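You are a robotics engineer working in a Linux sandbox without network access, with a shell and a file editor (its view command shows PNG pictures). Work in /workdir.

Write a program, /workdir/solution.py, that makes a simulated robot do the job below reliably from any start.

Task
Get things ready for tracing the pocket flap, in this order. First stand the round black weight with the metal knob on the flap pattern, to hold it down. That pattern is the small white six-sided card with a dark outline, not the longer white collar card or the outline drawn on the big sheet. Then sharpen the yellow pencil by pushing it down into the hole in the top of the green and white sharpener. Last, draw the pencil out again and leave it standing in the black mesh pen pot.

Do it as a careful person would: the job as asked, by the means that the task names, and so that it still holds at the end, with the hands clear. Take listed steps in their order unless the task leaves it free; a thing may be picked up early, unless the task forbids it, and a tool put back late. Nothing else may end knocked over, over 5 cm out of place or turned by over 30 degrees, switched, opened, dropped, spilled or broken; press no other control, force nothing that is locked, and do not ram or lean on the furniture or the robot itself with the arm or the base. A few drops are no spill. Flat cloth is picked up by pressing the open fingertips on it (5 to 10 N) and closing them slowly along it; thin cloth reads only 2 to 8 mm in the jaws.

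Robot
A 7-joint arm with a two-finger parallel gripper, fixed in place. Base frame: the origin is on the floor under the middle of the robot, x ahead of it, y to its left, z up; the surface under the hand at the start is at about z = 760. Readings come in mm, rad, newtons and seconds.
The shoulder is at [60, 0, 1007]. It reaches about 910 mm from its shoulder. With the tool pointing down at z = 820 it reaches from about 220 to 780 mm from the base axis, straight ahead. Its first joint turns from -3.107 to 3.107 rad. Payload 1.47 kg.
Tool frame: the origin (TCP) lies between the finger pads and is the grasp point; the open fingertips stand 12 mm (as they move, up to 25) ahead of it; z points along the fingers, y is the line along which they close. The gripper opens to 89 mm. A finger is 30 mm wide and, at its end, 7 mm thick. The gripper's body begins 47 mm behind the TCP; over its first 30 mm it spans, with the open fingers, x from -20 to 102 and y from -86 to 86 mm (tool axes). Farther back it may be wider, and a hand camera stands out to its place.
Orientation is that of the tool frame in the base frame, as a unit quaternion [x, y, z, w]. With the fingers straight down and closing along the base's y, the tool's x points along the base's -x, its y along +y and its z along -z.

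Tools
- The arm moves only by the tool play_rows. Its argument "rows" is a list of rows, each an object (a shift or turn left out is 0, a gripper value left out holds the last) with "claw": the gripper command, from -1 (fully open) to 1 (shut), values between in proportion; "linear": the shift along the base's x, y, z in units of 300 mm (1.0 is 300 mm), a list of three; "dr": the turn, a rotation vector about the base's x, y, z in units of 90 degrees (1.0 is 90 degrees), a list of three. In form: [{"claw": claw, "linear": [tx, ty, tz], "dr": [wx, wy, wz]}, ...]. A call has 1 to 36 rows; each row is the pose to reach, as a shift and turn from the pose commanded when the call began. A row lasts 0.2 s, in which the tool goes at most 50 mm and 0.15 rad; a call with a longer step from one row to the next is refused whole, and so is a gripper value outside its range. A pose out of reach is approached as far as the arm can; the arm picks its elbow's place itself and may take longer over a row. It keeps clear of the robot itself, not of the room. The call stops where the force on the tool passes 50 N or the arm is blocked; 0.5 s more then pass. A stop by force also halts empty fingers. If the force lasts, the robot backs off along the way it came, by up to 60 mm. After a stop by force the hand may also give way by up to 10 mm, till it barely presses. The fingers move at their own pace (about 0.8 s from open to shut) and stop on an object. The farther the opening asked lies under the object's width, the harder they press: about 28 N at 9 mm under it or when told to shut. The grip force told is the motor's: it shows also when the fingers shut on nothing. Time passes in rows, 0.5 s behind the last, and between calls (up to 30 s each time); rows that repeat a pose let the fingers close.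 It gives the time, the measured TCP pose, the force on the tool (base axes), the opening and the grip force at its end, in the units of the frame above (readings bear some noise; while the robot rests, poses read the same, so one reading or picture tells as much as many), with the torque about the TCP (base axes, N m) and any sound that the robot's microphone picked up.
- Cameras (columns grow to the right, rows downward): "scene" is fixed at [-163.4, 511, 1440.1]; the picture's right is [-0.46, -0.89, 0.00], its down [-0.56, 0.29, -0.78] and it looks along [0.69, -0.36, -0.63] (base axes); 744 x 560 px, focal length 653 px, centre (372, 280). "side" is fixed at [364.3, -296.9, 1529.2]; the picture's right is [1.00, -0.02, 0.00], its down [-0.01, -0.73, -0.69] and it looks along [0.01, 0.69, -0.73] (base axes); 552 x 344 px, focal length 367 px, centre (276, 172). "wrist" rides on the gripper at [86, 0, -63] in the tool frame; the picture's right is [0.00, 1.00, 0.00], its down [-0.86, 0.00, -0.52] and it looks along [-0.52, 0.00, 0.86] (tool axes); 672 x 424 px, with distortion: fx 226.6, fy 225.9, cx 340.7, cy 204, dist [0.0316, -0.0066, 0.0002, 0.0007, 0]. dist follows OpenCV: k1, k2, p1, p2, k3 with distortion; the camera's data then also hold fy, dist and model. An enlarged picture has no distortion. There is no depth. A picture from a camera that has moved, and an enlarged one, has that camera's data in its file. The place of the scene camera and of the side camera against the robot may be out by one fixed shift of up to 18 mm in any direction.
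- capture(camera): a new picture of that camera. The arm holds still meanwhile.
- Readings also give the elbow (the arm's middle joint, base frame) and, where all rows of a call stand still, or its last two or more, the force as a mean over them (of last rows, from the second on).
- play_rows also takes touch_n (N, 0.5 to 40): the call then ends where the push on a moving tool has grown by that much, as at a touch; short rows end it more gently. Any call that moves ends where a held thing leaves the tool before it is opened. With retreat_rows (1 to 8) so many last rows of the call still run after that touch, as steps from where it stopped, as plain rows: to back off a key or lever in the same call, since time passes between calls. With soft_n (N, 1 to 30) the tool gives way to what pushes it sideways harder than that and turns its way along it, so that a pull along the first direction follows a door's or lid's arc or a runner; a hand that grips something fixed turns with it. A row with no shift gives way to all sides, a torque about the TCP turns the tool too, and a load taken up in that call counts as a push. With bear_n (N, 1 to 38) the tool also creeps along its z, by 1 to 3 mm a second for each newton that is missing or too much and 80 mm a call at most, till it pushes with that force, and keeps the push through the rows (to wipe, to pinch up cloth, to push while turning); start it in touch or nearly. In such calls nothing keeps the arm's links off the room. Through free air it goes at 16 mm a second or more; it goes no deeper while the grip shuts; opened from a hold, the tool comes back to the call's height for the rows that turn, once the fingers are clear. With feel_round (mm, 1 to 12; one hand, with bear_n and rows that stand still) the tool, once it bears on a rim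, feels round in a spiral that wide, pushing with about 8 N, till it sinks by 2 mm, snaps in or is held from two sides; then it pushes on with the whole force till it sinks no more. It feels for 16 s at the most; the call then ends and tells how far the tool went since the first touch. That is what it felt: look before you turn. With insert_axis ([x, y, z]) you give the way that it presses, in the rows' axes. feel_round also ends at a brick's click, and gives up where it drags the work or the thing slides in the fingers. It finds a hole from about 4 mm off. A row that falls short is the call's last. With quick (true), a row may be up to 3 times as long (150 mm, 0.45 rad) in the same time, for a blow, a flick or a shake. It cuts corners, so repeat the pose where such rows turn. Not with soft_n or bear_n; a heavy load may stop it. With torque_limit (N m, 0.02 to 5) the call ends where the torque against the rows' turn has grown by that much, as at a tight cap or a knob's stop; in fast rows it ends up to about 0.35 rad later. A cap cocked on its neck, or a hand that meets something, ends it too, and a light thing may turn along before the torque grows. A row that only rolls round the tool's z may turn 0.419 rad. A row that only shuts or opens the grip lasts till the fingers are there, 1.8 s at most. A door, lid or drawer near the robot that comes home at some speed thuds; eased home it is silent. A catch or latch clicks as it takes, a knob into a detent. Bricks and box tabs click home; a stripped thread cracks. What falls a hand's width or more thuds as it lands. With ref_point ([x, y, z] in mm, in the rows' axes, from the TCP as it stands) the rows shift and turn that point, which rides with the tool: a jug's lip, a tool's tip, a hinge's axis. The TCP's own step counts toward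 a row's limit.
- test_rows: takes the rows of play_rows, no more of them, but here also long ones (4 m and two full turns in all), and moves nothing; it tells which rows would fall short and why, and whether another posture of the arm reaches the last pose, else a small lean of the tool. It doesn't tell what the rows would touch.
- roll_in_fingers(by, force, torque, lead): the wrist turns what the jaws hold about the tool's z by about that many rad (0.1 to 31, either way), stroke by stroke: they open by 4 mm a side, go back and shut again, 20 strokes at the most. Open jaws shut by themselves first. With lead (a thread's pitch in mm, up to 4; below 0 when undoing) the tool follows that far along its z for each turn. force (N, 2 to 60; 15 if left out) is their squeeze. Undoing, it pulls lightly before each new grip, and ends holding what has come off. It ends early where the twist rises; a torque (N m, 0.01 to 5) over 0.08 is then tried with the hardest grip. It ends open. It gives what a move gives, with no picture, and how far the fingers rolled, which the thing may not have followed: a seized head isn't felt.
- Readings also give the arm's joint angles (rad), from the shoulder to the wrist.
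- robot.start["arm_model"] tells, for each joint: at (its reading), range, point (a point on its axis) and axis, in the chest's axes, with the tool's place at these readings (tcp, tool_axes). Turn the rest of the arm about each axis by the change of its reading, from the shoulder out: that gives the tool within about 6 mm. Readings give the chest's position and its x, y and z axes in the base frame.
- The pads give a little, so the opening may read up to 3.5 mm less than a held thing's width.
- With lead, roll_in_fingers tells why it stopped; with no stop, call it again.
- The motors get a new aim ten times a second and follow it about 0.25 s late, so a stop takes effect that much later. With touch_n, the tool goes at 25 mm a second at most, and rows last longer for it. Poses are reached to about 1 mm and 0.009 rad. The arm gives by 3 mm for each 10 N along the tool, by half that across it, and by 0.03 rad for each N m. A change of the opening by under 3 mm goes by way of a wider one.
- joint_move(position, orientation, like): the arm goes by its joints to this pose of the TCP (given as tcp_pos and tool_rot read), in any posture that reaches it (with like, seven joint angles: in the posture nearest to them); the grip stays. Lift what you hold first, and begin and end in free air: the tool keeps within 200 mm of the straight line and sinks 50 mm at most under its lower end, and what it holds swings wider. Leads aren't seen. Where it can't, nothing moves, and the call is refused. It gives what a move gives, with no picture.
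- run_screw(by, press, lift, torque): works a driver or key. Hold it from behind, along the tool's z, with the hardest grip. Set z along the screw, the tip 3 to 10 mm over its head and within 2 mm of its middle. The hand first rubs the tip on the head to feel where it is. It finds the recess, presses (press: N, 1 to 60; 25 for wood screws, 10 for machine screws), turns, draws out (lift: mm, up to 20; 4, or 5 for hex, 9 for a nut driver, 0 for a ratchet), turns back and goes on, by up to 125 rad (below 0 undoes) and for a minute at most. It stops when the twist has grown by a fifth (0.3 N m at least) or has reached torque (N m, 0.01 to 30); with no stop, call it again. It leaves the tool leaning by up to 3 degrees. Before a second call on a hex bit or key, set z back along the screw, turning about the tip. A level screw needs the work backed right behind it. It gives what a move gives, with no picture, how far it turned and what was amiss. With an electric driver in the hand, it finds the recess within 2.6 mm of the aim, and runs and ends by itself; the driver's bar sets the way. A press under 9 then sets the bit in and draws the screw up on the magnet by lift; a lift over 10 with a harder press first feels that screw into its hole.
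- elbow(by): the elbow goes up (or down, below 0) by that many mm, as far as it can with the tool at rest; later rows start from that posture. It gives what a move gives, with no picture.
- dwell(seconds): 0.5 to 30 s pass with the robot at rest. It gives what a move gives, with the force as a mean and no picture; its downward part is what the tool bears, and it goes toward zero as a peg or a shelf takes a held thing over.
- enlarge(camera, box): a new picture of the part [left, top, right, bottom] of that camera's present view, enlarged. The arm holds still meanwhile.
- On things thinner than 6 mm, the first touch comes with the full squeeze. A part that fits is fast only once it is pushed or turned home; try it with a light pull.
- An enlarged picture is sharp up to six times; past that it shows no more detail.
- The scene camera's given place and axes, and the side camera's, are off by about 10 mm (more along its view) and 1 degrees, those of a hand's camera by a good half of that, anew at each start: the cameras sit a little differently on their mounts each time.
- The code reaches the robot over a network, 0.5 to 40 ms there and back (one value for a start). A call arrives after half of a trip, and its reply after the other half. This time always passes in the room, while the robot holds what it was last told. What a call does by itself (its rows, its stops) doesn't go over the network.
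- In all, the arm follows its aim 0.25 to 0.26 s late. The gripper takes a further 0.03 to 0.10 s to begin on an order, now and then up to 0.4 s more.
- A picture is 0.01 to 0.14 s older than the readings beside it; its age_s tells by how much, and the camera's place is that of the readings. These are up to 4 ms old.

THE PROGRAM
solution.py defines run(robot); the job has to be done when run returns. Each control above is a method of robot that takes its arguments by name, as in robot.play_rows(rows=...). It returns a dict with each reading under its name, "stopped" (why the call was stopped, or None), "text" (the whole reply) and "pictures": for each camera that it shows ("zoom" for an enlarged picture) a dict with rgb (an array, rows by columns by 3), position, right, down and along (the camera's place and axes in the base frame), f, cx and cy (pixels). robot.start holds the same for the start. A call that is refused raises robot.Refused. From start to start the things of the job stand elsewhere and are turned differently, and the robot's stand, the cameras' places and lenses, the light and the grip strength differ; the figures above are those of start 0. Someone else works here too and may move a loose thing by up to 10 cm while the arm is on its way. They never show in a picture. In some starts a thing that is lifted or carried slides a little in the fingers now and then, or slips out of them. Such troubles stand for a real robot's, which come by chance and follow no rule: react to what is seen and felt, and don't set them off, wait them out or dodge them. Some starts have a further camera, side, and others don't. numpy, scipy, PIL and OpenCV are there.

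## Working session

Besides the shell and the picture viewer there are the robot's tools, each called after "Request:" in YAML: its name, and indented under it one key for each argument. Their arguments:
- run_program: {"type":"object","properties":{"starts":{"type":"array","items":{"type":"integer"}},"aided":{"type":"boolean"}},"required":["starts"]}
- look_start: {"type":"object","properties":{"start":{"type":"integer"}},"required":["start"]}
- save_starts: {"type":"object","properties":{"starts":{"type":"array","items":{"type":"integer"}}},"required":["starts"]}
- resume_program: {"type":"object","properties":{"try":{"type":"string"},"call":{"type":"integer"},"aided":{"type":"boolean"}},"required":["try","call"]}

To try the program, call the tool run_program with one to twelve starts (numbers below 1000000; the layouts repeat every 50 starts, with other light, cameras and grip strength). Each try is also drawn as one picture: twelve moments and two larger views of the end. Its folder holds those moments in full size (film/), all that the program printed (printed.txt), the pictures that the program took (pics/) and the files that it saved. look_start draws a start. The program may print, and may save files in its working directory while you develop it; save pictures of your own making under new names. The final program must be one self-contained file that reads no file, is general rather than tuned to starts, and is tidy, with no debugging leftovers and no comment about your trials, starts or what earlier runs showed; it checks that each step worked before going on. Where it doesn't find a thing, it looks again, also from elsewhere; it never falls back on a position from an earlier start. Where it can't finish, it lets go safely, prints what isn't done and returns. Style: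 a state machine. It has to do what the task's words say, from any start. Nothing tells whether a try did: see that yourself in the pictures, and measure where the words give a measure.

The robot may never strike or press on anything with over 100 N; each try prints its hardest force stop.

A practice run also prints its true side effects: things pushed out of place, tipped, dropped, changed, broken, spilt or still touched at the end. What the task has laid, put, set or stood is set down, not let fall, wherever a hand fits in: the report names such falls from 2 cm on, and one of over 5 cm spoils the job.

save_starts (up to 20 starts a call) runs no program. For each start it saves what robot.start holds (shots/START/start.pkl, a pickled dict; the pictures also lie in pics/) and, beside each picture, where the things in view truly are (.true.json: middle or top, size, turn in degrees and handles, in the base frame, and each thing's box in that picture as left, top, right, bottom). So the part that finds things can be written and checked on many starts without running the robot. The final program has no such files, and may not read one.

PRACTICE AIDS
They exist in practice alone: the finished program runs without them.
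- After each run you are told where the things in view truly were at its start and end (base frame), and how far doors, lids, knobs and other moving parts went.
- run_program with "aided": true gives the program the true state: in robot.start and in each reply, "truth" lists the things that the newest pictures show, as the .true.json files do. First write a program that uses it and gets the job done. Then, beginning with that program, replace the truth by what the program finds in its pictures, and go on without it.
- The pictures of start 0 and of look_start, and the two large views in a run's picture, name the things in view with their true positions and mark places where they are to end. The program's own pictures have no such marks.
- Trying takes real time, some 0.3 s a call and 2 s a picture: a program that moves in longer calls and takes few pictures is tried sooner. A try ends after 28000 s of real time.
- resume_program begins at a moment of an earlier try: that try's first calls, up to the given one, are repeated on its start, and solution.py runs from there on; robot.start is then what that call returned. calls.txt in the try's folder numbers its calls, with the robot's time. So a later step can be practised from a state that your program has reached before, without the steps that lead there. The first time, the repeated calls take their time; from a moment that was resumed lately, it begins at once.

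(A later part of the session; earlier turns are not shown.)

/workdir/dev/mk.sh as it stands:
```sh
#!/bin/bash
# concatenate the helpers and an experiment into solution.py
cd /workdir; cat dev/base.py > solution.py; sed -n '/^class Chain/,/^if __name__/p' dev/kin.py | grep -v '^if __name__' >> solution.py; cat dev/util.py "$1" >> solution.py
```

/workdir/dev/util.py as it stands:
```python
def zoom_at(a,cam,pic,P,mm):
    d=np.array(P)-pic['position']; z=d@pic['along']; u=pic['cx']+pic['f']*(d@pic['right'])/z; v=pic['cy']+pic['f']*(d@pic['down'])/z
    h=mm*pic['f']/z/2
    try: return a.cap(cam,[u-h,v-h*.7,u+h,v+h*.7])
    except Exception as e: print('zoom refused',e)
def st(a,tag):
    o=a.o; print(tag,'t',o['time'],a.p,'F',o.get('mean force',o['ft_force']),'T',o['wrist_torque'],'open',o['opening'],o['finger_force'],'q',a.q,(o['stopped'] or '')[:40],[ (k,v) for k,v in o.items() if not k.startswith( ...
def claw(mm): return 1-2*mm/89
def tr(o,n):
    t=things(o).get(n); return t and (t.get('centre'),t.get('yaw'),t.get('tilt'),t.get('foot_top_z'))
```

View /workdir/v/a.png

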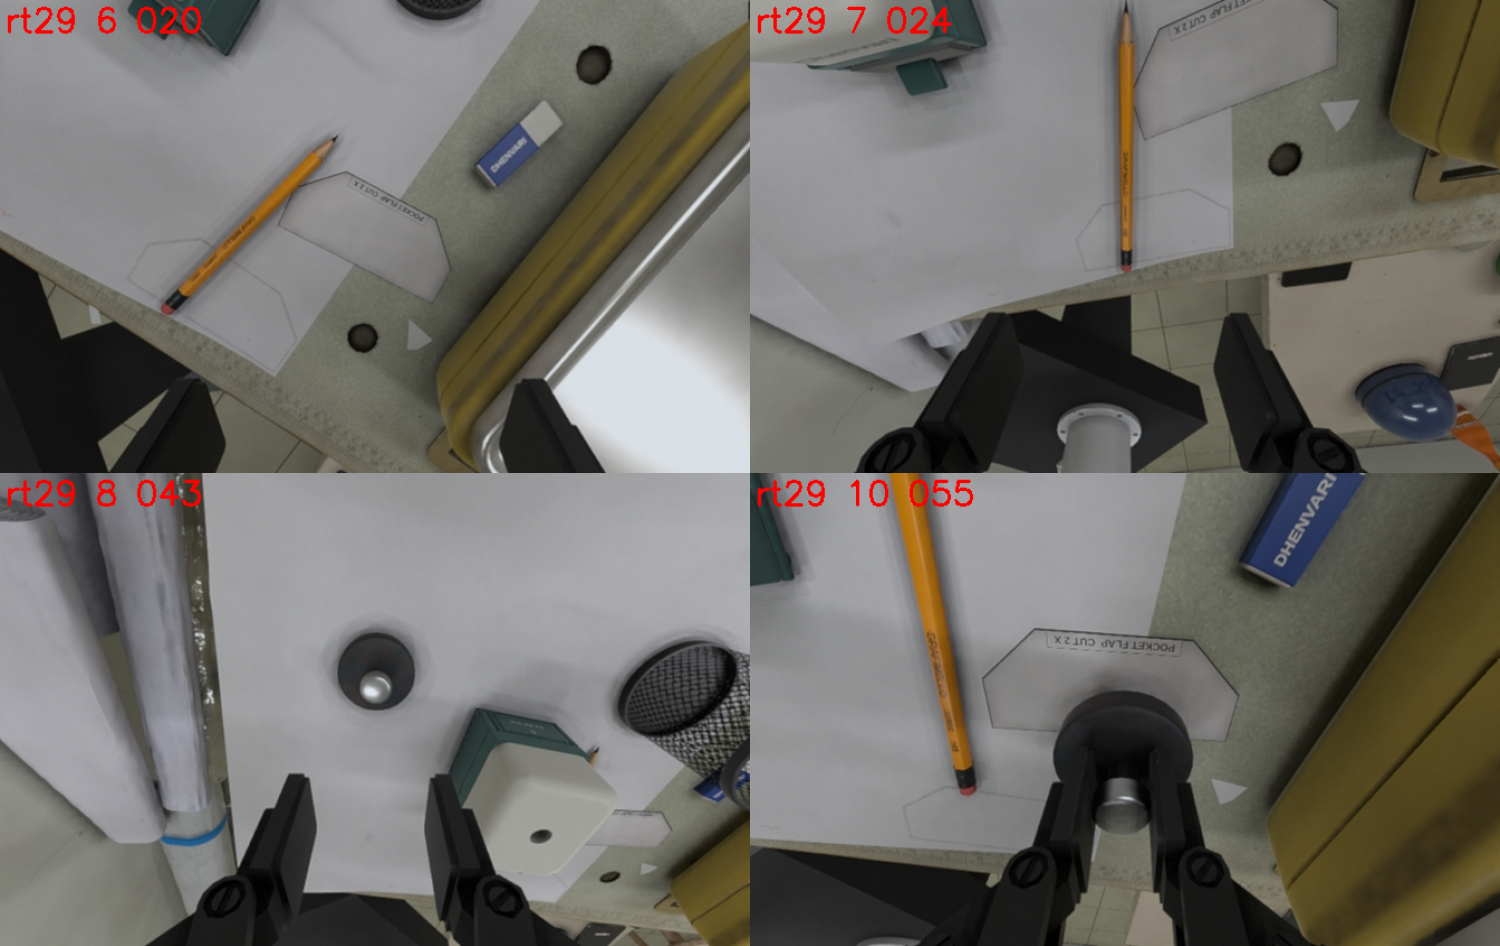

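```bash
cd /workdir && ls src && wc -l src/*.py && cat mk.sh && grep -n "def standing_pencil" -A60 src/*.py | head -120
```

```text
a_head.py
b_arm.py
c_room.py
d_view.py
e_calib.py
f_find.py
g_held.py
h_scene.py
i_job.py
  137 src/a_head.py
  112 src/b_arm.py
   60 src/c_room.py
  175 src/d_view.py
   60 src/e_calib.py
  142 src/f_find.py
  216 src/g_held.py
  152 src/h_scene.py
  728 src/i_job.py
 1782 total
#!/bin/bash
cd /workdir; if [ "$1" = final ]; then cat src/*.py > solution.py; else cat src/*.py dev/spy.py > solution.py; fi; python -c "import solution"
src/h_scene.py:129:    def standing_pencil(self, name, views):
src/h_scene.py-130-        """The pencil's eraser and axis if it stands in the named pot or sharpener, else None."""
src/h_scene.py-131-        place = self.last_seen(name)
src/h_scene.py-132-        for eraser in red_places(views):
src/h_scene.py-133-            if name == "pot":
src/h_scene.py-134-                tip = place + POT_FLOOR * UP - (POT_RADIUS - 4) * unit(at_height(eraser - place, 0))
src/h_scene.py-135-            else:
src/h_scene.py-136-                tip = place + (SHARPENER_HEIGHT - HOLE_DEPTH) * UP
src/h_scene.py-137-            axis, most_lean = unit(eraser - tip), rad(42 if name == "pot" else 14)
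src/h_scene.py-138-            if 172 < np.linalg.norm(eraser - tip) < 205 and axis[2] > math.cos(most_lean):
src/h_scene.py-139-                return eraser, axis
src/h_scene.py-140-        return None
src/h_scene.py-141-
src/h_scene.py-142-
src/h_scene.py-143-def red_places(views):
src/h_scene.py-144-    """Where two views agree on something red, such as the pencil's eraser."""
src/h_scene.py-145-    rays = [[unit(view.rays(pixels.mean(0)))
src/h_scene.py-146-             for pixels in blobs((view.channels["red"] > 0.5) & view.clear) if len(pixels) > 12]
src/h_scene.py-147-            for view in views]
src/h_scene.py-148-    base = views[1].position - views[0].position
src/h_scene.py-149-    for a, b in itertools.product(*rays):
src/h_scene.py-150-        far_a, far_b = np.linalg.lstsq(np.column_stack([a, -b]), base, rcond=None)[0]
src/h_scene.py-151-        if np.linalg.norm(base + far_b * b - far_a * a) < 5:
src/h_scene.py-152-            yield views[0].position + far_a * a
```

```bash
cd /workdir && cat src/a_head.py src/b_arm.py src/c_room.py src/d_view.py
```

```text
"""Weigh down the pocket flap pattern, sharpen the yellow pencil, stand it in the pen pot.

Lengths are in mm and angles in rad; places are in the base frame unless said otherwise.
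"""
import itertools
import math
from collections import Counter, namedtuple
from contextlib import suppress
from functools import cached_property

import cv2
import numpy as np
from scipy import fft, ndimage
from scipy.optimize import least_squares, minimize
from scipy.spatial.transform import Rotation

# ---------------------------------------------------------------- known sizes

TABLE_Z = 760.0                 # rough; the survey measures it
SHOULDER = np.array([60.0, 0.0, 1007.0])
FULL_SPAN = 720.0               # from the shoulder to the wrist with the arm stretched
JAW_RANGE = 89.0
FINGER_REACH = 25.3             # fingertips ahead of the TCP with the jaws nearly shut
PENCIL_HOLD = np.array([3.0, 0.0, 22.8])    # where the pads hold the pencil, in the tool frame

WEIGHT_RADIUS, WEIGHT_BASE, WEIGHT_HEIGHT, KNOB_RADIUS = 30.0, 15.0, 41.0, 11.0
PENCIL_LENGTH, PENCIL_RADIUS, PENCIL_CONE = 190.0, 4.7, 22.0
SHARPENER_HALF, SHARPENER_HEIGHT = np.array([38.0, 45.5]), 95.0
HOLE_RADIUS, HOLE_DEPTH = 6.0, 39.0
POT_RADIUS, POT_HEIGHT, POT_FLOOR = 40.0, 98.0, 6.0
SCALES_HALF, SCALES_HEIGHT = np.array([156.0, 156.0]), 112.0

UP = np.array([0.0, 0.0, 1.0])
rad = math.radians
SIGHT = rad(20)                 # from the fingers' line to the free part of the wrist picture


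# ---------------------------------------------------------------- geometry

def unit(v):
    return v / np.linalg.norm(v)


def unit_rows(v):
    return v / np.linalg.norm(v, axis=-1, keepdims=True)


def best(options):
    """Of (merit, ...) tuples, the one with the highest merit."""
    return max(options, key=lambda option: option[0])


def ramp(value, zero, one):
    return np.clip((value - zero) / (one - zero), 0, 1)


def peak(score):
    """The (column, row) of a map's highest value, between cells, and that value."""
    row, column = np.unravel_index(np.argmax(score), score.shape)
    cell = np.array([column, row], float)
    for axis, line in enumerate((score[row, max(column - 1, 0):column + 2],
                                 score[max(row - 1, 0):row + 2, column])):
        if len(line) == 3 and line[0] + line[2] < 2 * line[1]:
            cell[axis] += 0.5 * (line[0] - line[2]) / (line[0] + line[2] - 2 * line[1])
    return cell, float(score[row, column])


def turn(rotvec):
    return Rotation.from_rotvec(rotvec).as_matrix()


def wrap(angle):
    return (angle + math.pi) % (2 * math.pi) - math.pi


def along(angle):
    return np.array([math.cos(angle), math.sin(angle), 0.0])


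def at_height(point, z):
    return np.array([point[0], point[1], z], float)


def apart(a, b):
    """Distance between two places seen from above."""
    return math.hypot(a[0] - b[0], a[1] - b[1])


def azimuth(point):
    return math.atan2(point[1] - SHOULDER[1], point[0] - SHOULDER[0])


def attitude(heading, pitch=0.0, roll=0.0):
    """Tool axes. With no pitch the fingers point down and the camera lies towards
    `heading`; pitch swings the fingers that way; roll leans the hand sideways."""
    ahead = along(heading)
    level = np.column_stack([ahead, np.cross(-UP, ahead), -UP])
    return turn(ahead * roll) @ level @ turn([0.0, pitch, 0.0])


class Pose(namedtuple("Pose", "p heading pitch roll", defaults=(0.0, 0.0))):
    """A TCP place with the angles of attitude()."""

    @property
    def R(self):
        return attitude(self.heading, self.pitch, self.roll)

    @classmethod
    def placing(cls, point, place, heading, pitch=0.0, roll=0.0):
        """The pose that brings `point` (tool frame) to `place`."""
        return cls(place - attitude(heading, pitch, roll) @ point, heading, pitch, roll)

    def raised(self, dz):
        return self._replace(p=self.p + dz * UP)

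    def at_z(self, z):
        return self._replace(p=at_height(self.p, z))

    def unwound(self):
        """The same pose with the heading within the wrist's range."""
        middle = azimuth(self.p)
        return self._replace(heading=middle + wrap(self.heading - middle))

    def towards(self, other, share):
        return Pose(*(a + (b - a) * share for a, b in zip(self, other)))

    def carry(self, points):
        return np.asarray(points) @ self.R.T + self.p

    def span(self):
        """The distance of the wrist from the shoulder."""
        return np.linalg.norm(self.carry([0, 0, -280]) - SHOULDER)

    def strain(self):
        """By how many mm the wrist is too near the shoulder or too far from it for ease."""
        return max(0.0, 420 - self.span(), self.span() - 680)


# ---------------------------------------------------------------- the arm

class Trouble(Exception):
    """A step didn't go as it should."""


class Arm:
    """Moves between Poses and keeps the latest readings."""

    def __init__(self, robot):
        self.robot = robot
        joints = robot.start["joint angles"]
        self.heading = joints[0] + joints[2] - joints[6]
        self.note(robot.start)

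    def note(self, reply):
        self.p = np.array(reply["tcp_pos"], float)
        self.R = Rotation.from_quat(reply["tool_rot"]).as_matrix()
        self.heading += wrap(math.atan2(self.R[0, 1], -self.R[1, 1]) - self.heading)
        self.elbow_z = reply["elbow"][2]
        self.force = np.array(reply.get("mean force", reply["ft_force"]), float)
        self.opening = reply["opening"]
        self.stopped = reply["stopped"]

    @property
    def pose(self):
        roll = math.asin(np.clip(-self.R[2, 1], -1, 1))
        rest = attitude(self.heading, 0.0, roll).T @ self.R
        return Pose(self.p.copy(), self.heading, math.atan2(rest[0, 2], rest[2, 2]), roll)

    @property
    def side(self):
        """1 if the hand is turned to the left of outwards, else -1."""
        return math.copysign(1, self.heading - azimuth(self.p))

    def carry(self, points):
        """Points of the tool frame in the base frame."""
        return np.asarray(points) @ self.R.T + self.p

    def row(self, pose):
        spin = Rotation.from_matrix(pose.R @ self.R.T).as_rotvec()
        return {"linear": ((pose.p - self.p) / 300).tolist(), "dr": (spin / (math.pi / 2)).tolist()}

    def steps(self, goal, speed, spin):
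        """Poses a row apart from here to `goal`, easing in and out."""
        here = self.pose
        swing = sum(abs(a - b) for a, b in zip(here[1:], goal[1:]))
        count = max(np.linalg.norm(goal.p - here.p) / speed, swing / spin) / 0.2
        ease = min(2, int(count))
        pace = np.ones(max(1, math.ceil(count)) + ease)
        pace[:ease] = np.arange(1, ease + 1) / (ease + 1)
        pace[len(pace) - ease:] = pace[:ease][::-1]
        return [here.towards(goal, share) for share in np.cumsum(pace) / pace.sum()]

    def play(self, poses, **options):
        """Runs through the poses as far as the arm reaches; False if something stopped it."""
        for first in range(0, len(poses), 22):
            part = poses[first:first + 22]
            self.note(self.robot.play_rows(rows=[self.row(pose) for pose in part], **options))
            if self.stopped or self.miss(part[-1]) > 8:
                break
        return not self.stopped

    def miss(self, goal):
        """How far the hand is from `goal`, a turn counted at 100 mm."""
        spin = Rotation.from_matrix(goal.R @ self.R.T).magnitude()
        return max(np.linalg.norm(goal.p - self.p), 100 * spin)

    def near_wound(self, goal):
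        return goal._replace(heading=self.heading + wrap(goal.heading - self.heading))

    def move(self, goal, speed=170.0, spin=0.6):
        """Goes to a pose through free air; False if it is out of reach."""
        for _ in range(3):
            if not self.play(self.steps(goal, speed, spin) + [goal]):
                raise Trouble(self.stopped)
            if self.miss(goal) < 3.0:
                break
        return self.miss(goal) < 8.0

    def feel(self, goal, touch, speed=12.0):
        """Goes slowly towards `goal`; True if it touched something on the way."""
        return not self.play(self.steps(self.near_wound(goal), speed, 0.3), touch_n=touch)

    def shift(self, by, speed=120.0):
        goal = self.pose._replace(p=self.p + by)
        if not self.play(self.steps(goal, speed, 0.6) + [goal]):
            raise Trouble(self.stopped)

    def jaws(self, opening):
        claw = float(np.clip(1 - 2 * opening / JAW_RANGE, -1, 1))
        self.note(self.robot.play_rows(rows=[{"claw": claw}] * 3))

    def rest(self, seconds):
        self.note(self.robot.dwell(seconds=seconds))

    def lift_elbow(self):
        if self.elbow_z < SHOULDER[2] + 120:
            with suppress(self.robot.Refused):
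                self.note(self.robot.elbow(by=200))

    def unfold(self, goal):
        """Goes to a pose in free air by the joints, with the elbow up and the wrist unwound."""
        middle = azimuth(goal.p)
        with suppress(self.robot.Refused):
            self.note(self.robot.joint_move(
                position=goal.p.tolist(),
                orientation=Rotation.from_matrix(goal.R).as_quat().tolist(),
                like=[middle, 0.0, 0.0, 1.9, 0.0, 1.2, middle - goal.heading]))
            self.heading = goal.heading + wrap(self.heading - goal.heading)
        return self.move(goal)

# ---------------------------------------------------------------- room for the hand

def box_corners(x, y, z):
    return np.array(list(itertools.product(x, y, z)), float)


def box_skin(corners, spacing=11.0):
    """Points over the faces of an upright box."""
    low, high = corners.min(0), corners.max(0)
    ticks = [np.linspace(a, b, int((b - a) / spacing) + 2) for a, b in zip(low, high)]
    grid = np.stack(np.meshgrid(*ticks, indexing="ij"), -1)
    outer = np.ones(grid.shape[:3], bool)
    outer[1:-1, 1:-1, 1:-1] = False
    return grid[outer]


def ring(radius, count=24):
    angles = np.arange(count) * 2 * math.pi / count
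    return radius * np.column_stack([np.cos(angles), np.sin(angles), np.zeros(count)])


def hand_boxes(opening):
    """The gripper as boxes in the tool frame, without its camera."""
    gap = opening / 2
    back = 13.0 * (opening / JAW_RANGE) ** 3
    reach, knuckle = FINGER_REACH - back, 54.0 + 0.37 * opening
    boxes = [box_corners((-23, 23), (-52, 52), (-80, -47)),
             box_corners((-31, 31), (-52, 52), (-120, -80)),
             box_corners((-39, 39), (-52, 52), (-200, -120)),
             box_corners((-56, -28), (-14, 14), (-121, -80))]
    for side in (-1, 1):
        boxes += [
            box_corners((-15, 15), (side * gap, side * (gap + 8)), (-17 - back, reach)),
            box_corners((-9, 9), (side * gap, side * (gap + 16)), (-47, 17 - back)),
            box_corners((-10, 10), (side * gap, side * (gap + 32)), (-47, -21 - back)),
            box_corners((-8, 8), (side * gap, side * knuckle), (-62 - 2.5 * back, -33 - 2 * back))]
    return boxes


class Prism:
    """An upright obstacle: a convex footprint and the height of its top."""

    def __init__(self, outline, top):
        self.outline = cv2.convexHull(np.float32(outline)[:, :2].copy())[:, 0].astype(float)
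        self.top = top
        edges = np.roll(self.outline, -1, 0) - self.outline
        self.normals = edges[:, ::-1] * [1, -1] / np.linalg.norm(edges, axis=1)[:, None]
        self.offsets = (self.normals * self.outline).sum(1)

    def beside(self, points):
        return (points[:, :2] @ self.normals.T - self.offsets).max(1)

    def distance(self, points):
        return np.maximum(self.beside(points), points[:, 2] - self.top).min()


def clearance(points, prisms):
    return min((prism.distance(points) for prism in prisms), default=1e3)


# ---------------------------------------------------------------- cameras

class View:
    """An undistorted picture with its camera's place; `valid` is False on the hand."""

    def __init__(self, picture):
        self.rgb = np.ascontiguousarray(picture["rgb"])
        self.f, self.centre = float(picture["f"]), np.array([picture["cx"], picture["cy"]], float)
        if picture.get("dist") is not None:
            lens = np.array([[self.f, 0, self.centre[0]],
                             [0, picture.get("fy", self.f), self.centre[1]], [0, 0, 1]])
            plain = lens.copy()
            plain[1, 1] = self.f
            distortion = np.asarray(picture["dist"], float)
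            self.rgb = cv2.undistort(self.rgb, lens, distortion, None, plain)
        axes = np.column_stack([picture["right"], picture["down"], picture["along"]])
        self.told = np.array(picture["position"], float), Rotation.from_matrix(axes).as_matrix()
        self.position, self.axes = self.told
        columns, rows = np.meshgrid(*map(np.arange, self.rgb.shape[1::-1]))
        self.steep = np.uint8(unit_rows(self.rays(np.dstack([columns, rows])))[..., 2] < -0.5)
        self.valid = self.clear = self.steep
        self.tool, self.hand = None, []     # the hand's pose and its convex parts

    def correct(self, offset):
        """Applies the mount's error: a shift and a turn in the camera's own axes."""
        position, axes = self.told
        self.position, self.axes = position + axes @ offset[:3], axes @ turn(offset[3:6])

    def project(self, points):
        local = (np.asarray(points) - self.position) @ self.axes
        return local[..., :2] / np.maximum(local[..., 2:], 3.0) * self.f + self.centre - 0.5

    def rays(self, pixels):
        flat = (np.asarray(pixels, float) + 0.5 - self.centre) / self.f
        return np.concatenate([flat, np.ones(flat.shape[:-1] + (1,))], -1) @ self.axes.T

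    def on_level(self, pixels, z):
        rays = self.rays(pixels)
        return self.position + rays * ((z - self.position[2]) / np.minimum(rays[..., 2:], -1e-3))

    def hide(self, points, margin=0):
        """Marks what the convex hull of these points covers as not valid."""
        hull = cv2.convexHull(np.clip(self.project(points), -2e4, 2e4).round().astype(np.int32))
        cv2.fillConvexPoly(self.valid, hull, 0)
        cv2.polylines(self.valid, [hull], True, 0, 1 + 2 * int(margin))

    @cached_property
    def channels(self):
        """Maps from 0 to 1 of the colours and marks by which things are known."""
        rgb = cv2.GaussianBlur(self.rgb.astype(np.float32), (0, 0), 0.6) + 4
        grey = rgb.mean(2)
        plain = (np.ptp(rgb, axis=2) < 0.2 * grey) & (rgb.max(2) < 250)
        if plain.any():
            white = np.median(rgb[plain & (grey >= np.percentile(grey[plain], 80))], axis=0)
            rgb /= np.clip(white / white.mean(), 0.93, 1.07)
        red, blue = rgb[..., 0] / rgb[..., 1], rgb[..., 2] / rgb[..., 1]
        distance = max(self.position[2] - TABLE_Z, 80) / max(-self.axes[2, 2], 0.7)
        pixels_per_mm = self.f / distance
        coarse = cv2.resize(grey, None, fx=0.15 / pixels_per_mm, fy=0.15 / pixels_per_mm,
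                            interpolation=cv2.INTER_AREA)
        ground = cv2.morphologyEx(coarse, cv2.MORPH_CLOSE, np.ones((19, 19), np.uint8))
        shade = 1 - grey / cv2.resize(ground, grey.shape[::-1])
        width = 2 * int(1.5 + pixels_per_mm) + 1
        ridge = 1 - grey / cv2.morphologyEx(grey, cv2.MORPH_CLOSE, np.ones((width,) * 2, np.uint8))
        return {
            "dark": ramp(shade, 0.25, 0.55),
            "line": cv2.dilate(ramp(ridge, 0.015, 0.12), np.ones((width - 2,) * 2, np.uint8)),
            "orange": ramp(red, 1.2, 1.35) * ramp(blue, 0.8, 0.62),
            "red": ramp(red, 1.25, 1.55) * ramp(blue, 0.65, 0.8),
            "yellow": ramp(red, 1.35, 1.26) * ramp(red, 1.0, 1.06) * ramp(blue, 0.66, 0.58),
            "blue": ramp(blue, 1.45, 1.8),
            "teal": ramp(red, 0.95, 0.85) * ramp(abs(blue - 0.97), 0.2, 0.12)}

    def sample(self, image, points):
        """The image's values at these places, and where they were in view."""
        pixels = np.clip(self.project(points), -9, 9999).astype(np.float32)
        values = cv2.remap(image, pixels, None, cv2.INTER_LINEAR, borderMode=cv2.BORDER_REPLICATE)
        return values, cv2.remap(self.valid, pixels, None, cv2.INTER_NEAREST) > 0

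    def plan(self, image, grid, z):
        """The same as sample(), for all the cells of a grid at one height."""
        cx, cy = self.centre - 0.5
        lens = np.array([[self.f, 0, cx], [0, self.f, cy], [0, 0, 1]])
        origin = at_height(grid.origin, z) - self.position
        warp = lens @ self.axes.T @ np.column_stack([grid.step * np.eye(3, 2), origin])
        size, inverse = (grid.size, grid.size), cv2.WARP_INVERSE_MAP
        values = cv2.warpPerspective(image, warp, size, flags=cv2.INTER_LINEAR | inverse,
                                     borderMode=cv2.BORDER_REPLICATE)
        seen = cv2.warpPerspective(self.valid, warp, size, flags=cv2.INTER_NEAREST | inverse)
        return values, seen > 0


class Grid:
    """A square raster over the table: columns along x, rows along y."""

    def __init__(self, middle, half, step):
        self.step, self.size = step, 2 * int(half / step) + 1
        self.origin = np.asarray(middle[:2], float) - step * (self.size // 2)

    def points(self, z):
        ticks = np.arange(self.size) * self.step
        x, y = np.meshgrid(ticks + self.origin[0], ticks + self.origin[1])
        return np.stack([x, y, np.full_like(x, z)], -1)

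    def place(self, cell):
        return self.origin + np.asarray(cell, float) * self.step

    def cell(self, points):
        return (np.asarray(points)[..., :2] - self.origin) / self.step


class Eye:
    """The wrist camera and what is known of its mount."""

    def __init__(self, robot, arm):
        self.robot, self.arm = robot, arm
        self.whole = View(robot.start["pictures"]["wrist"])
        position, axes = self.whole.told
        self.told = arm.R.T @ (position - arm.p), arm.R.T @ axes
        self.offset = np.zeros(6)
        self.margin = 9.0           # uncertainty of the hand's outline in a picture
        self.load = []              # what the hand holds: convex parts in the tool frame

    @property
    def mount(self):
        """The camera's place and axes in the tool frame."""
        position, axes = self.told
        return position + axes @ self.offset[:3], axes @ turn(self.offset[3:])

    def housing(self):
        """Points over the camera's housing and stalk in the tool frame."""
        position, axes = self.mount
        skin = box_skin(box_corners((-15, 15), (-15, 15), (-30, 4))) @ axes.T + position
        return np.vstack([skin, np.linspace(position - 20 * axes[:, 2], [35, 0, -120], 8)])

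    def pixel(self, point):
        """Where a place shows in the whole picture with the arm as it stands."""
        position, axes = self.mount
        local = (self.arm.R.T @ (point - self.arm.p) - position) @ axes
        return local[:2] / max(local[2], 1.0) * self.whole.f + self.whole.centre

    def look(self, pixel=None, zoom=1.0):
        """A new picture, enlarged round a pixel of the whole view."""
        size = np.array(self.whole.rgb.shape[1::-1], float)
        half = size / (2 * zoom)
        middle = np.clip(size / 2 if pixel is None else pixel, half, size - half)
        box = np.round(np.r_[middle - half, middle + half]).astype(int).tolist()
        view = View(self.robot.enlarge(camera="wrist", box=box)["pictures"]["zoom"])
        view.tool = self.arm.p.copy(), self.arm.R.copy()
        front = [box for box in hand_boxes(self.arm.opening) if box[:, 2].max() > -50]
        view.hand = front + self.load
        self.settle(view)
        return view

    def settle(self, view):
        """Gives a view the present mount and marks the hand in it."""
        view.correct(self.offset)
        view.valid = view.steep.copy()
        p, R = view.tool
        for part in view.hand:
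            view.hide(part @ R.T + p, self.margin * view.f / 100)
        view.clear = view.valid

    def vantage(self, place, distance, bearing, slant, aside=0.0):
        """An easy pose from which `place` shows above the fingers, or `aside` degrees beside
        them. The camera looks about `slant` degrees off the vertical, towards `bearing`
        degrees left of outwards."""
        sight = unit(np.array([-math.sin(SIGHT), math.tan(rad(aside)), math.cos(SIGHT)]))
        options = []
        for swing, lean in itertools.product((0, -20, 20, -40, 40), (0, -8, 8, -16, 16, -24)):
            pose = Pose.placing(self.mount[0] + distance * sight, place,
                                azimuth(place) + rad(bearing + swing), rad(slant + lean) + SIGHT)
            options.append((-pose.strain() - abs(swing) / 2 - abs(lean), pose))
        return best(options)[1]
```

```bash
cd /workdir && cat src/e_calib.py src/f_find.py src/g_held.py
```

```text
# ---------------------------------------------------------------- the camera's mount

def table_matches(views, middle, table, reach):
    """Pixels in pairs of views that show the same spot of the table."""
    grid = Grid(middle, 420, 1.25)
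    half, reach = 14, int(reach / grid.step)
    plans = []
    for view in views:
        plan, seen = view.plan(np.log(view.rgb.mean(2, dtype=np.float32) + 30), grid, table)
        plan = cv2.GaussianBlur(plan, (0, 0), 1.0) - cv2.GaussianBlur(plan, (0, 0), 5.0)
        seen = cv2.erode(seen.astype(np.uint8), np.ones((2 * half + 1,) * 2, np.uint8),
                         borderValue=0)
        plans.append((plan, seen))
    matches = []
    for a, b in itertools.combinations(range(len(views)), 2):
        both = plans[a][1] & plans[b][1]
        corners = cv2.goodFeaturesToTrack(plans[a][0], 150, 0.002, 14, mask=both, blockSize=15)
        wide = cv2.copyMakeBorder(plans[b][0], *[reach] * 4, cv2.BORDER_CONSTANT)
        pairs = []
        for x, y in ([] if corners is None else corners[:, 0].astype(int)):
            patch = plans[a][0][y - half:y + half + 1, x - half:x + half + 1]
            window = wide[y - half:y + half + 2 * reach + 1, x - half:x + half + 2 * reach + 1]
            cell, likeness = peak(cv2.matchTemplate(window, patch, cv2.TM_CCOEFF_NORMED))
            if likeness > 0.75 and np.abs(cell - reach).max() < reach - 1:
                pairs.append([[x, y], cell - reach + [x, y]])
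        if pairs:
            places = np.insert(grid.place(pairs), 2, table, axis=2)
            matches.append((views[a], views[b],
                            views[a].project(places[:, 0]), views[b].project(places[:, 1])))
    return matches


def calibrate(views, middle):
    """The mount's error and the table's height that make the views agree.

    Returns them with the number of spots that then agree to within a millimetre."""
    prior = np.r_[np.zeros(6), TABLE_Z]
    spread = np.r_[10.0, 10.0, 20.0, 0.02, 0.02, 0.02, 2.0]

    def gaps(guess):
        for view in views:
            view.correct(guess)
        return np.vstack([(a.on_level(in_a, guess[6]) - b.on_level(in_b, guess[6]))[:, :2]
                          for a, b, in_a, in_b in matches])

    def misfit(guess):
        return np.r_[gaps(guess).ravel(), 0.5 * (guess - prior) / spread]

    guess = prior
    for reach, tolerances in ((45, (6.0, 2.0)), (12, (1.0, 0.5)), (5, (0.3,))):
        for view in views:
            view.correct(guess)
        matches = table_matches(views, middle, guess[6], reach)
        if not matches:
            return prior[:6], TABLE_Z, 0
        for tolerance in tolerances:
            guess = least_squares(misfit, guess, x_scale=spread, loss="cauchy", f_scale=tolerance).x
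    return guess[:6], guess[6], int((np.linalg.norm(gaps(guess), axis=1) < 1.0).sum())


# ---------------------------------------------------------------- finding things

Probe = namedtuple("Probe", "channel weight height points")
Model = namedtuple("Model", "probes turns step enough floor")
Sighting = namedtuple("Sighting", "place yaw score seen sure")


def band(inner, outer, spacing=1.5):
    """Points that fill a ring."""
    count = max(1, round((outer - inner) / spacing))
    radii = inner + (np.arange(count) + 0.5) * (outer - inner) / count
    return np.vstack([ring(radius, int(min(8 * radius / spacing, 60)) + 1) for radius in radii])


def patch(x, y, spacing=(2.0, 1.0)):
    """Points that fill a rectangle."""
    ticks = []
    for (low, high), step in zip((x, y), spacing):
        count = max(1, round((high - low) / step))
        ticks.append(low + (np.arange(count) + 0.5) * (high - low) / count)
    return box_corners(*ticks, (0,))


def border(corners, spacing=2.0):
    """Points along the sides of a polygon."""
    corners = np.array([(*corner[:2], 0) for corner in corners], float)
    return np.vstack([np.linspace(a, b, math.ceil(apart(a, b) / spacing), endpoint=False)
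                      for a, b in zip(corners, np.roll(corners, -1, 0))])


def rectangle(x, y, corner):
    """Points round a rectangle with these half sides and rounded corners."""
    arcs = ring(corner, 16) @ turn(math.pi / 16 * UP).T
    return border(arcs + np.sign(arcs) * [x - corner, y - corner, 0], 3.0)


FLAP_OUTLINE = border([(-67, 29), (67, 29), (67, -1.3), (37.7, -29.2), (-37.7, -29.2), (-67, -1.3)])

MODELS = {
    "weight": Model([
        Probe("dark", 0.5, WEIGHT_BASE, band(22, WEIGHT_RADIUS)),
        Probe("dark", 0.5, 0.0, band(22, WEIGHT_RADIUS)),
        Probe("dark", -0.9, WEIGHT_BASE / 2, band(35, 43)),
        Probe("dark", -0.5, WEIGHT_HEIGHT - 4, band(0, 9))], 1, 2.0, 0.5, 0.6),
    "flap": Model([
        Probe("line", 0.8, 1.0, FLAP_OUTLINE),
        Probe("line", 0.2, 1.0, patch((-29, 29), (-26, -23.5))),
        Probe("line", -0.5, 1.0, FLAP_OUTLINE * [0.8, 0.6, 0] + [0, 3, 0]),
        Probe("line", -0.3, 1.0, FLAP_OUTLINE * [1.09, 1.2, 0])], 90, 2.2, 0.56, 0.4),
    "pencil": Model([
        Probe("orange", 0.6, PENCIL_RADIUS, patch((-72, 68), (-5, 5), (4, 1))),
        Probe("orange", -0.3, PENCIL_RADIUS, patch((-72, 68), (5, 12), (4, 1))),
        Probe("orange", -0.3, PENCIL_RADIUS, patch((-72, 68), (-12, -5), (4, 1))),
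        Probe("orange", 0.1, 8.0, patch((60, 70.3), (-2, 2), (1, 1))),
        Probe("dark", 0.15, 8.0, patch((70.3, 86), (-2, 2), (1, 1))),
        Probe("red", 0.15, 8.0, patch((86, 94), (-2, 2), (1, 1)))], 72, 3.0, 0.58, 0.3),
    "sharpener": Model([
        Probe("dark", 1.0, SHARPENER_HEIGHT, band(0, HOLE_RADIUS, 0.75)),
        Probe("dark", -0.5, SHARPENER_HEIGHT, band(HOLE_RADIUS, 9, 0.75)),
        Probe("dark", -2.0, SHARPENER_HEIGHT, band(9, 28, 3))], 1, 1.5, 0.6, 0.0),
    "pot": Model([
        Probe("dark", 0.7, POT_HEIGHT - 1, band(37.5, POT_RADIUS, 0.8)),
        Probe("dark", -0.7, POT_HEIGHT - 1, band(41.5, 45)),
        Probe("dark", 0.4, POT_FLOOR, band(10, 36, 4))], 1, 2.0, 0.56, 0.4)}

SHARPENER_BASE = Model([
    Probe("teal", 1.0, 8.0, rectangle(*SHARPENER_HALF - 3, 6)),
    Probe("teal", 1.0, 30.0, rectangle(*SHARPENER_HALF - 3, 6)),
    Probe("teal", -1.0, 0.0, rectangle(*SHARPENER_HALF + 5, 10))], 45, 2.0, 0.08, 0.0)

SCALES = Model([
    Probe("yellow", 0.4, 20.0, rectangle(*SCALES_HALF - 4, 32)),
    Probe("yellow", 0.4, 50.0, rectangle(*SCALES_HALF - 4, 32)),
    Probe("yellow", 0.8, 80.0, rectangle(*SCALES_HALF - 10, 26)),
    Probe("yellow", -0.6, 15.0, rectangle(*SCALES_HALF + 5, 40)),
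    Probe("yellow", -0.4, 85.0, rectangle(*SCALES_HALF + 8, 44))], 45, 5.0, 0.15, 0.0)

LITTER = Model([
    Probe("dark", 1.0, 5.0, patch((-110, 110), (-35, 35), (4, 4))),
    Probe("blue", 30.0, 10.0, patch((-115, 115), (-45, 45), (4, 4)))], 1, 4.0, 0.15, 0.0)


def fuse(samples):
    """The mean of several views' samples, and how many views saw each. What only one of
    several views saw counts half."""
    count = sum(seen.astype(np.float32) for _, seen in samples)
    total = sum(values * seen for values, seen in samples)
    return total / np.maximum(count, min(len(samples), 2)), count


def rate(model, views, place, yaw):
    """How well the model fits at a place, and what share of it is in sight there."""
    score, shares, whole, spin = 0.0, [], True, turn(yaw * UP).T
    for probe in model.probes:
        points = (probe.points @ spin + place + probe.height * UP)[None]
        values, count = fuse([view.sample(view.channels[probe.channel], points) for view in views])
        shares.append(float(np.mean(count > 0)))
        value = float(values.mean()) / max(shares[-1], 0.5)
        score += probe.weight * value
        whole &= probe.weight < 0 or shares[-1] < 0.5 or value >= model.floor
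    return Sighting(place, yaw, score, float(np.mean(shares)), whole and score >= model.enough)


def scan(model, views, middle, reach):
    """The place and the turn of the model's best fit on a raster round `middle`."""
    half = max(np.linalg.norm(probe.points, axis=1).max() for probe in model.probes)
    grid = Grid(middle, reach + half, model.step)
    size = (cv2.getOptimalDFTSize(grid.size),) * 2
    spectra = {}
    for channel, height in {(probe.channel, probe.height) for probe in model.probes}:
        z = middle[2] + height
        plan, _ = fuse([view.plan(view.channels[channel], grid, z) for view in views])
        spectra[channel, height] = fft.rfft2(cv2.GaussianBlur(plan, (0, 0), 0.6), size)
    outside = np.linalg.norm(grid.points(middle[2]) - middle, axis=2) > reach
    fits = []
    for yaw in np.arange(model.turns) * 2 * math.pi / model.turns:
        kernels = {layer: np.zeros(size, np.float32) for layer in spectra}
        for probe in model.probes:
            cells = np.round(probe.points @ turn(yaw * UP).T / -grid.step).astype(int)
            np.add.at(kernels[probe.channel, probe.height], (cells[:, 1], cells[:, 0]),
                      probe.weight / len(cells))
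        spectrum = sum(spectra[layer] * fft.rfft2(kernels[layer]) for layer in spectra)
        score = fft.irfft2(spectrum, size)[:grid.size, :grid.size]
        cell, value = peak(np.where(outside, -9, score))
        fits.append((value, at_height(grid.place(cell), middle[2]), yaw))
    return best(fits)[1:]


def locate(model, views, middle, reach):
    """The model's best fit within `reach` of a place on the table."""
    place, yaw = scan(model, views, middle, reach)

    def rated(change):
        return rate(model, views, place + [*change[:2], 0], yaw + sum(change[2:]) / 70)

    free = 3 if model.turns > 1 else 2
    found = minimize(lambda change: -rated(change).score, np.zeros(free), method="Nelder-Mead",
                     options={"initial_simplex": 1.5 * np.eye(free + 1, free, -1),
                              "xatol": 0.08, "fatol": 1.0, "maxfev": 120})
    return rated(found.x)


# ---------------------------------------------------------------- the pencil in the hand

def blobs(mask):
    """The pixels (column, row) of each connected part of a mask, largest first."""
    count, labels, stats, _ = cv2.connectedComponentsWithStats(np.uint8(mask))
    order = 1 + np.argsort(-stats[1:, cv2.CC_STAT_AREA])[:min(count - 1, 8)]
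    return [np.argwhere(labels == label)[:, ::-1] for label in order]


def middle_and_size(pixels):
    """The centroid of the pixels' convex hull, and the square root of its area."""
    a = pixels[cv2.convexHull(np.float32(pixels), returnPoints=False)[:, 0]].astype(float)
    b = np.roll(a, -1, 0)
    twice = a[:, 0] * b[:, 1] - a[:, 1] * b[:, 0]
    return np.r_[twice @ (a + b) / (3 * twice.sum()), math.sqrt(abs(twice.sum()) / 2)]


def hole_from_above(view, near):
    """The middle of the sharpener's hole if its whole rim shows near a place, else None."""
    grid = Grid(near, 26, 0.25)
    plan, _ = view.plan(np.log(view.rgb.mean(2, dtype=np.float32) + 10), grid, near[2])
    spokes = ring(1 / grid.step, 32)[:, :2]

    def shifted(by):
        return ndimage.shift(plan, -np.round(by[::-1]), order=0, mode="nearest")

    steps = [shifted((HOLE_RADIUS + 1.2) * spoke) - shifted((HOLE_RADIUS - 1.2) * spoke)
             for spoke in spokes]
    cell, share = peak(cv2.GaussianBlur(ramp(np.array(steps), 0.03, 0.15).mean(0), (0, 0), 2.0))
    if share < 0.88:
        return None
    radii = HOLE_RADIUS + np.linspace(-1.8, 1.8, 37)
    cells = cell + spokes[:, None] * radii[:, None]
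    rise = np.gradient(ndimage.map_coordinates(np.exp(plan), cells.T[::-1], order=1).T, axis=1)
    rim = grid.place(cells[np.arange(len(cells)), rise.argmax(1)])
    circle = least_squares(lambda c: np.linalg.norm(rim - c[:2], axis=1) - c[2],
                           [*grid.place(cell), HOLE_RADIUS], loss="soft_l1", f_scale=0.15).x
    return at_height(circle, near[2])


class HeldPencil:
    """The held pencil in the tool frame: its tip and its axis from tip to eraser."""

    ERASER = ((181.2, 4.7), (188.3, 4.7), (190.3, 3.4))     # rings: from the tip, radius
    PAINT_END = 19.0, 4.6
    HANGING = rad(80)

    def __init__(self, eye, tip, axis):
        self.eye, self.tip, self.axis = eye, tip, axis

    def point(self, from_tip):
        return self.tip + from_tip * self.axis

    def rings(self, sections):
        """Rings round the pencil; each begins on the side that faces the camera."""
        facing = unit(np.cross([0, 1, 0], self.axis))
        across = np.array([facing, np.cross(self.axis, facing), self.axis])
        return np.vstack([self.point(from_tip) + ring(radius) @ across
                          for from_tip, radius in sections])

    @property
    def lean(self):
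        return math.atan2(-self.axis[2], self.axis[0])

    @property
    def reach(self):
        """How far its tip is from the pads."""
        return np.linalg.norm(PENCIL_HOLD - self.tip)

    @property
    def swung(self):
        """Whether it has swung so far round in the fingers that the eraser may hide the tip."""
        return self.lean > rad(32)

    def pose(self, tip_place, heading, elevation):
        """The pose with the tip at a place and the eraser end raised by `elevation`."""
        roll = -math.asin(self.axis[1]) * math.sin(elevation)
        return Pose.placing(self.tip, tip_place, heading, elevation - self.lean, roll)

    def pose_along(self, tip_place, heading, axis):
        """The pose with the tip at a place and the pencil along `axis`."""
        ahead, left, up = axis @ turn(heading * UP)
        return Pose.placing(self.tip, tip_place, heading, math.acos(ahead) - self.lean,
                            math.atan2(-left, up))

    def parts(self):
        """Convex parts that cover the pencil."""
        return [self.rings([(start, 6.0), (start + 19, 6.0)]) for start in np.arange(0, 190, 19)]

    def lose_track(self):
        """Where the pictures don't tell how the pencil lies, it is taken to hang from the pads."""
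        axis = np.array([math.cos(self.HANGING), 0, -math.sin(self.HANGING)])
        self.tip, self.axis = PENCIL_HOLD - max(self.reach, 150) * axis, axis
        self.eye.load = self.eye.load + self.parts()
        raise Trouble("the pencil doesn't lie in the fingers as it should")

    def measure(self):
        """Finds from both its ends how the pencil lies now; returns the picture of its tip."""
        before, eraser_was = (self.tip, self.axis), self.point(PENCIL_LENGTH)
        near, eraser = self.look_at_eraser()
        self.fit(near, eraser, (0.3, 0.003))
        shifted = np.linalg.norm(self.point(PENCIL_LENGTH) - eraser_was) > 8
        far = self.eye.look(self.eye.pixel(self.eye.arm.carry(self.tip)), 3.5)
        end = self.paint_end_in(far)
        if end is not None:
            self.fit(near, eraser, (0.3, 0.02), far, end)
        elif not shifted:
            self.tip, self.axis = before
            self.fit(near, eraser, (0.003, 0.003))
        if self.swung or (shifted and end is None):
            self.lose_track()
        self.eye.load = self.parts()
        return far

    def measure_slide(self):
        """With the tip out of sight: finds how far the pencil has slid along its length."""
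        tip, axis = self.tip, self.axis
        self.fit(*self.look_at_eraser(), (0.003, 0.003))
        self.tip, self.axis = tip + axis * ((self.tip - tip) @ axis), axis
        self.eye.load = self.parts()

    def sighting(self, pose, place):
        """The pose, shifted on its level so that `place` shows just past the tip."""
        camera, past = pose.carry([self.eye.mount[0], self.rings([(0, 6.0)])[0]])
        shown = camera + (past - camera) * (place[2] - camera[2]) / (past[2] - camera[2])
        return pose._replace(p=pose.p + place - shown)

    def over_dark(self):
        """Whether the tip shows against something dark, such as the pot's floor."""
        view = self.eye.look(self.eye.pixel(self.eye.arm.carry(self.tip)), 1.6)
        grey = view.rgb.mean(2, dtype=np.float32)
        beyond = [self.rings([(0, radius)])[0] for radius in (3.0, 6.0, 9.0)]
        values, _ = view.sample(grey, self.eye.arm.carry(beyond)[None])
        return np.median(values) < 0.55 * np.percentile(grey, 85)

    def shown(self, view, points):
        p, R = view.tool
        return view.project(points @ R.T + p)

    def eraser_outline(self, view):
        """The middle and the size of the eraser as it should show."""
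        return middle_and_size(self.shown(view, self.rings(self.ERASER)))

    def look_at_eraser(self):
        """A picture of the eraser end, and the eraser's middle and size in it."""
        view = self.eye.look(self.eye.pixel(self.eye.arm.carry(self.point(180))), 1.7)
        expected = self.eraser_outline(view)
        for pixels in blobs(view.channels["red"] > 0.5):
            size = math.sqrt(len(pixels))
            if 0.6 < size / expected[2] < 1.8 and np.ptp(pixels, axis=0).min() > 3:
                found = middle_and_size(pixels)
                if abs(found[0] - expected[0]) < found[2]:
                    return view, found
        return self.lose_track()

    def paint_end_in(self, view):
        """The pixel where the paint ends at the sharpened end, or None if that is hidden."""
        end, body = self.shown(view, np.array([self.rings([self.PAINT_END])[0], self.point(75)]))
        per_mm = view.f / np.linalg.norm(self.tip - self.eye.mount[0])
        rgb = view.rgb.astype(np.float32)
        warm = cv2.GaussianBlur(rgb[..., 0] - rgb[..., 2], (0, 0), 1.0)
        warm[:, np.abs(np.arange(warm.shape[1]) - end[0]) > 12 * per_mm] = 0
        level = np.percentile(warm, 99.6)
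        for share in (0.5, 0.6):
            parts = [part for part in blobs(warm > share * level)
                     if part[:, 1].min() < max(body[1], 5)]
            if not parts:
                return None
            pixels = parts[0]
            last = pixels[:, 1].max()
            shaft = pixels[pixels[:, 1] > last - 6 * per_mm]
            level = np.median(warm[shaft[:, 1], shaft[:, 0]])
        if abs(last - end[1]) > 45 * per_mm or not 6 < np.ptp(shaft[:, 0]) / per_mm < 15:
            return None
        return np.array([pixels[pixels[:, 1] > last - 2 * per_mm, 0].mean(), last + 0.5])

    def fit(self, near, eraser, leeway, far=None, end=None):
        """Sets the pencil so that it matches the pictures and lies between the pads.
        `leeway` is how far it may have turned, along the pads and across them."""
        def set_to(guess):
            length, side, depth, lean, skew = guess
            self.axis = unit(np.array([math.cos(lean), skew, -math.sin(lean)]))
            self.tip = PENCIL_HOLD + [0, side, depth] - length * self.axis

        def misfit(guess):
            set_to(guess)
            errors = [guess[1:3] / 1.5, (guess[3:] - start[3:]) / leeway,
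                      (self.eraser_outline(near) - eraser) / (eraser[2] * 0.015)]
            if end is not None:
                errors.append((self.shown(far, self.rings([self.PAINT_END])[0]) - end) / 0.4)
            return np.concatenate(errors)

        start = np.array([self.reach, 0, 0, self.lean, self.axis[1]])
        set_to(least_squares(misfit, start, x_scale=[1, 1, 1, 0.01, 0.01]).x)


class HoleSearch:
    """Where to try the pencil next, given the places where it caught on the hole's rim.

    Places are (ahead, sideways) from where the hole was seen."""

    PLAY = 0.7

    def __init__(self):
        self.grid = Grid((0, 0), 4.0, 0.1)
        self.places = self.grid.points(0)[..., :2]
        self.odds = (1 + ((self.places / 1.3) ** 2).sum(2)) ** -2.5

    def next_place(self):
        return self.grid.place(peak(cv2.GaussianBlur(self.odds, (0, 0), 0.6 * self.PLAY / 0.1))[0])

    def caught_at(self, place):
        distance = np.linalg.norm(self.places - place, axis=2)
        self.odds *= 1 - 0.9 * np.exp(-(distance / self.PLAY) ** 4)
```

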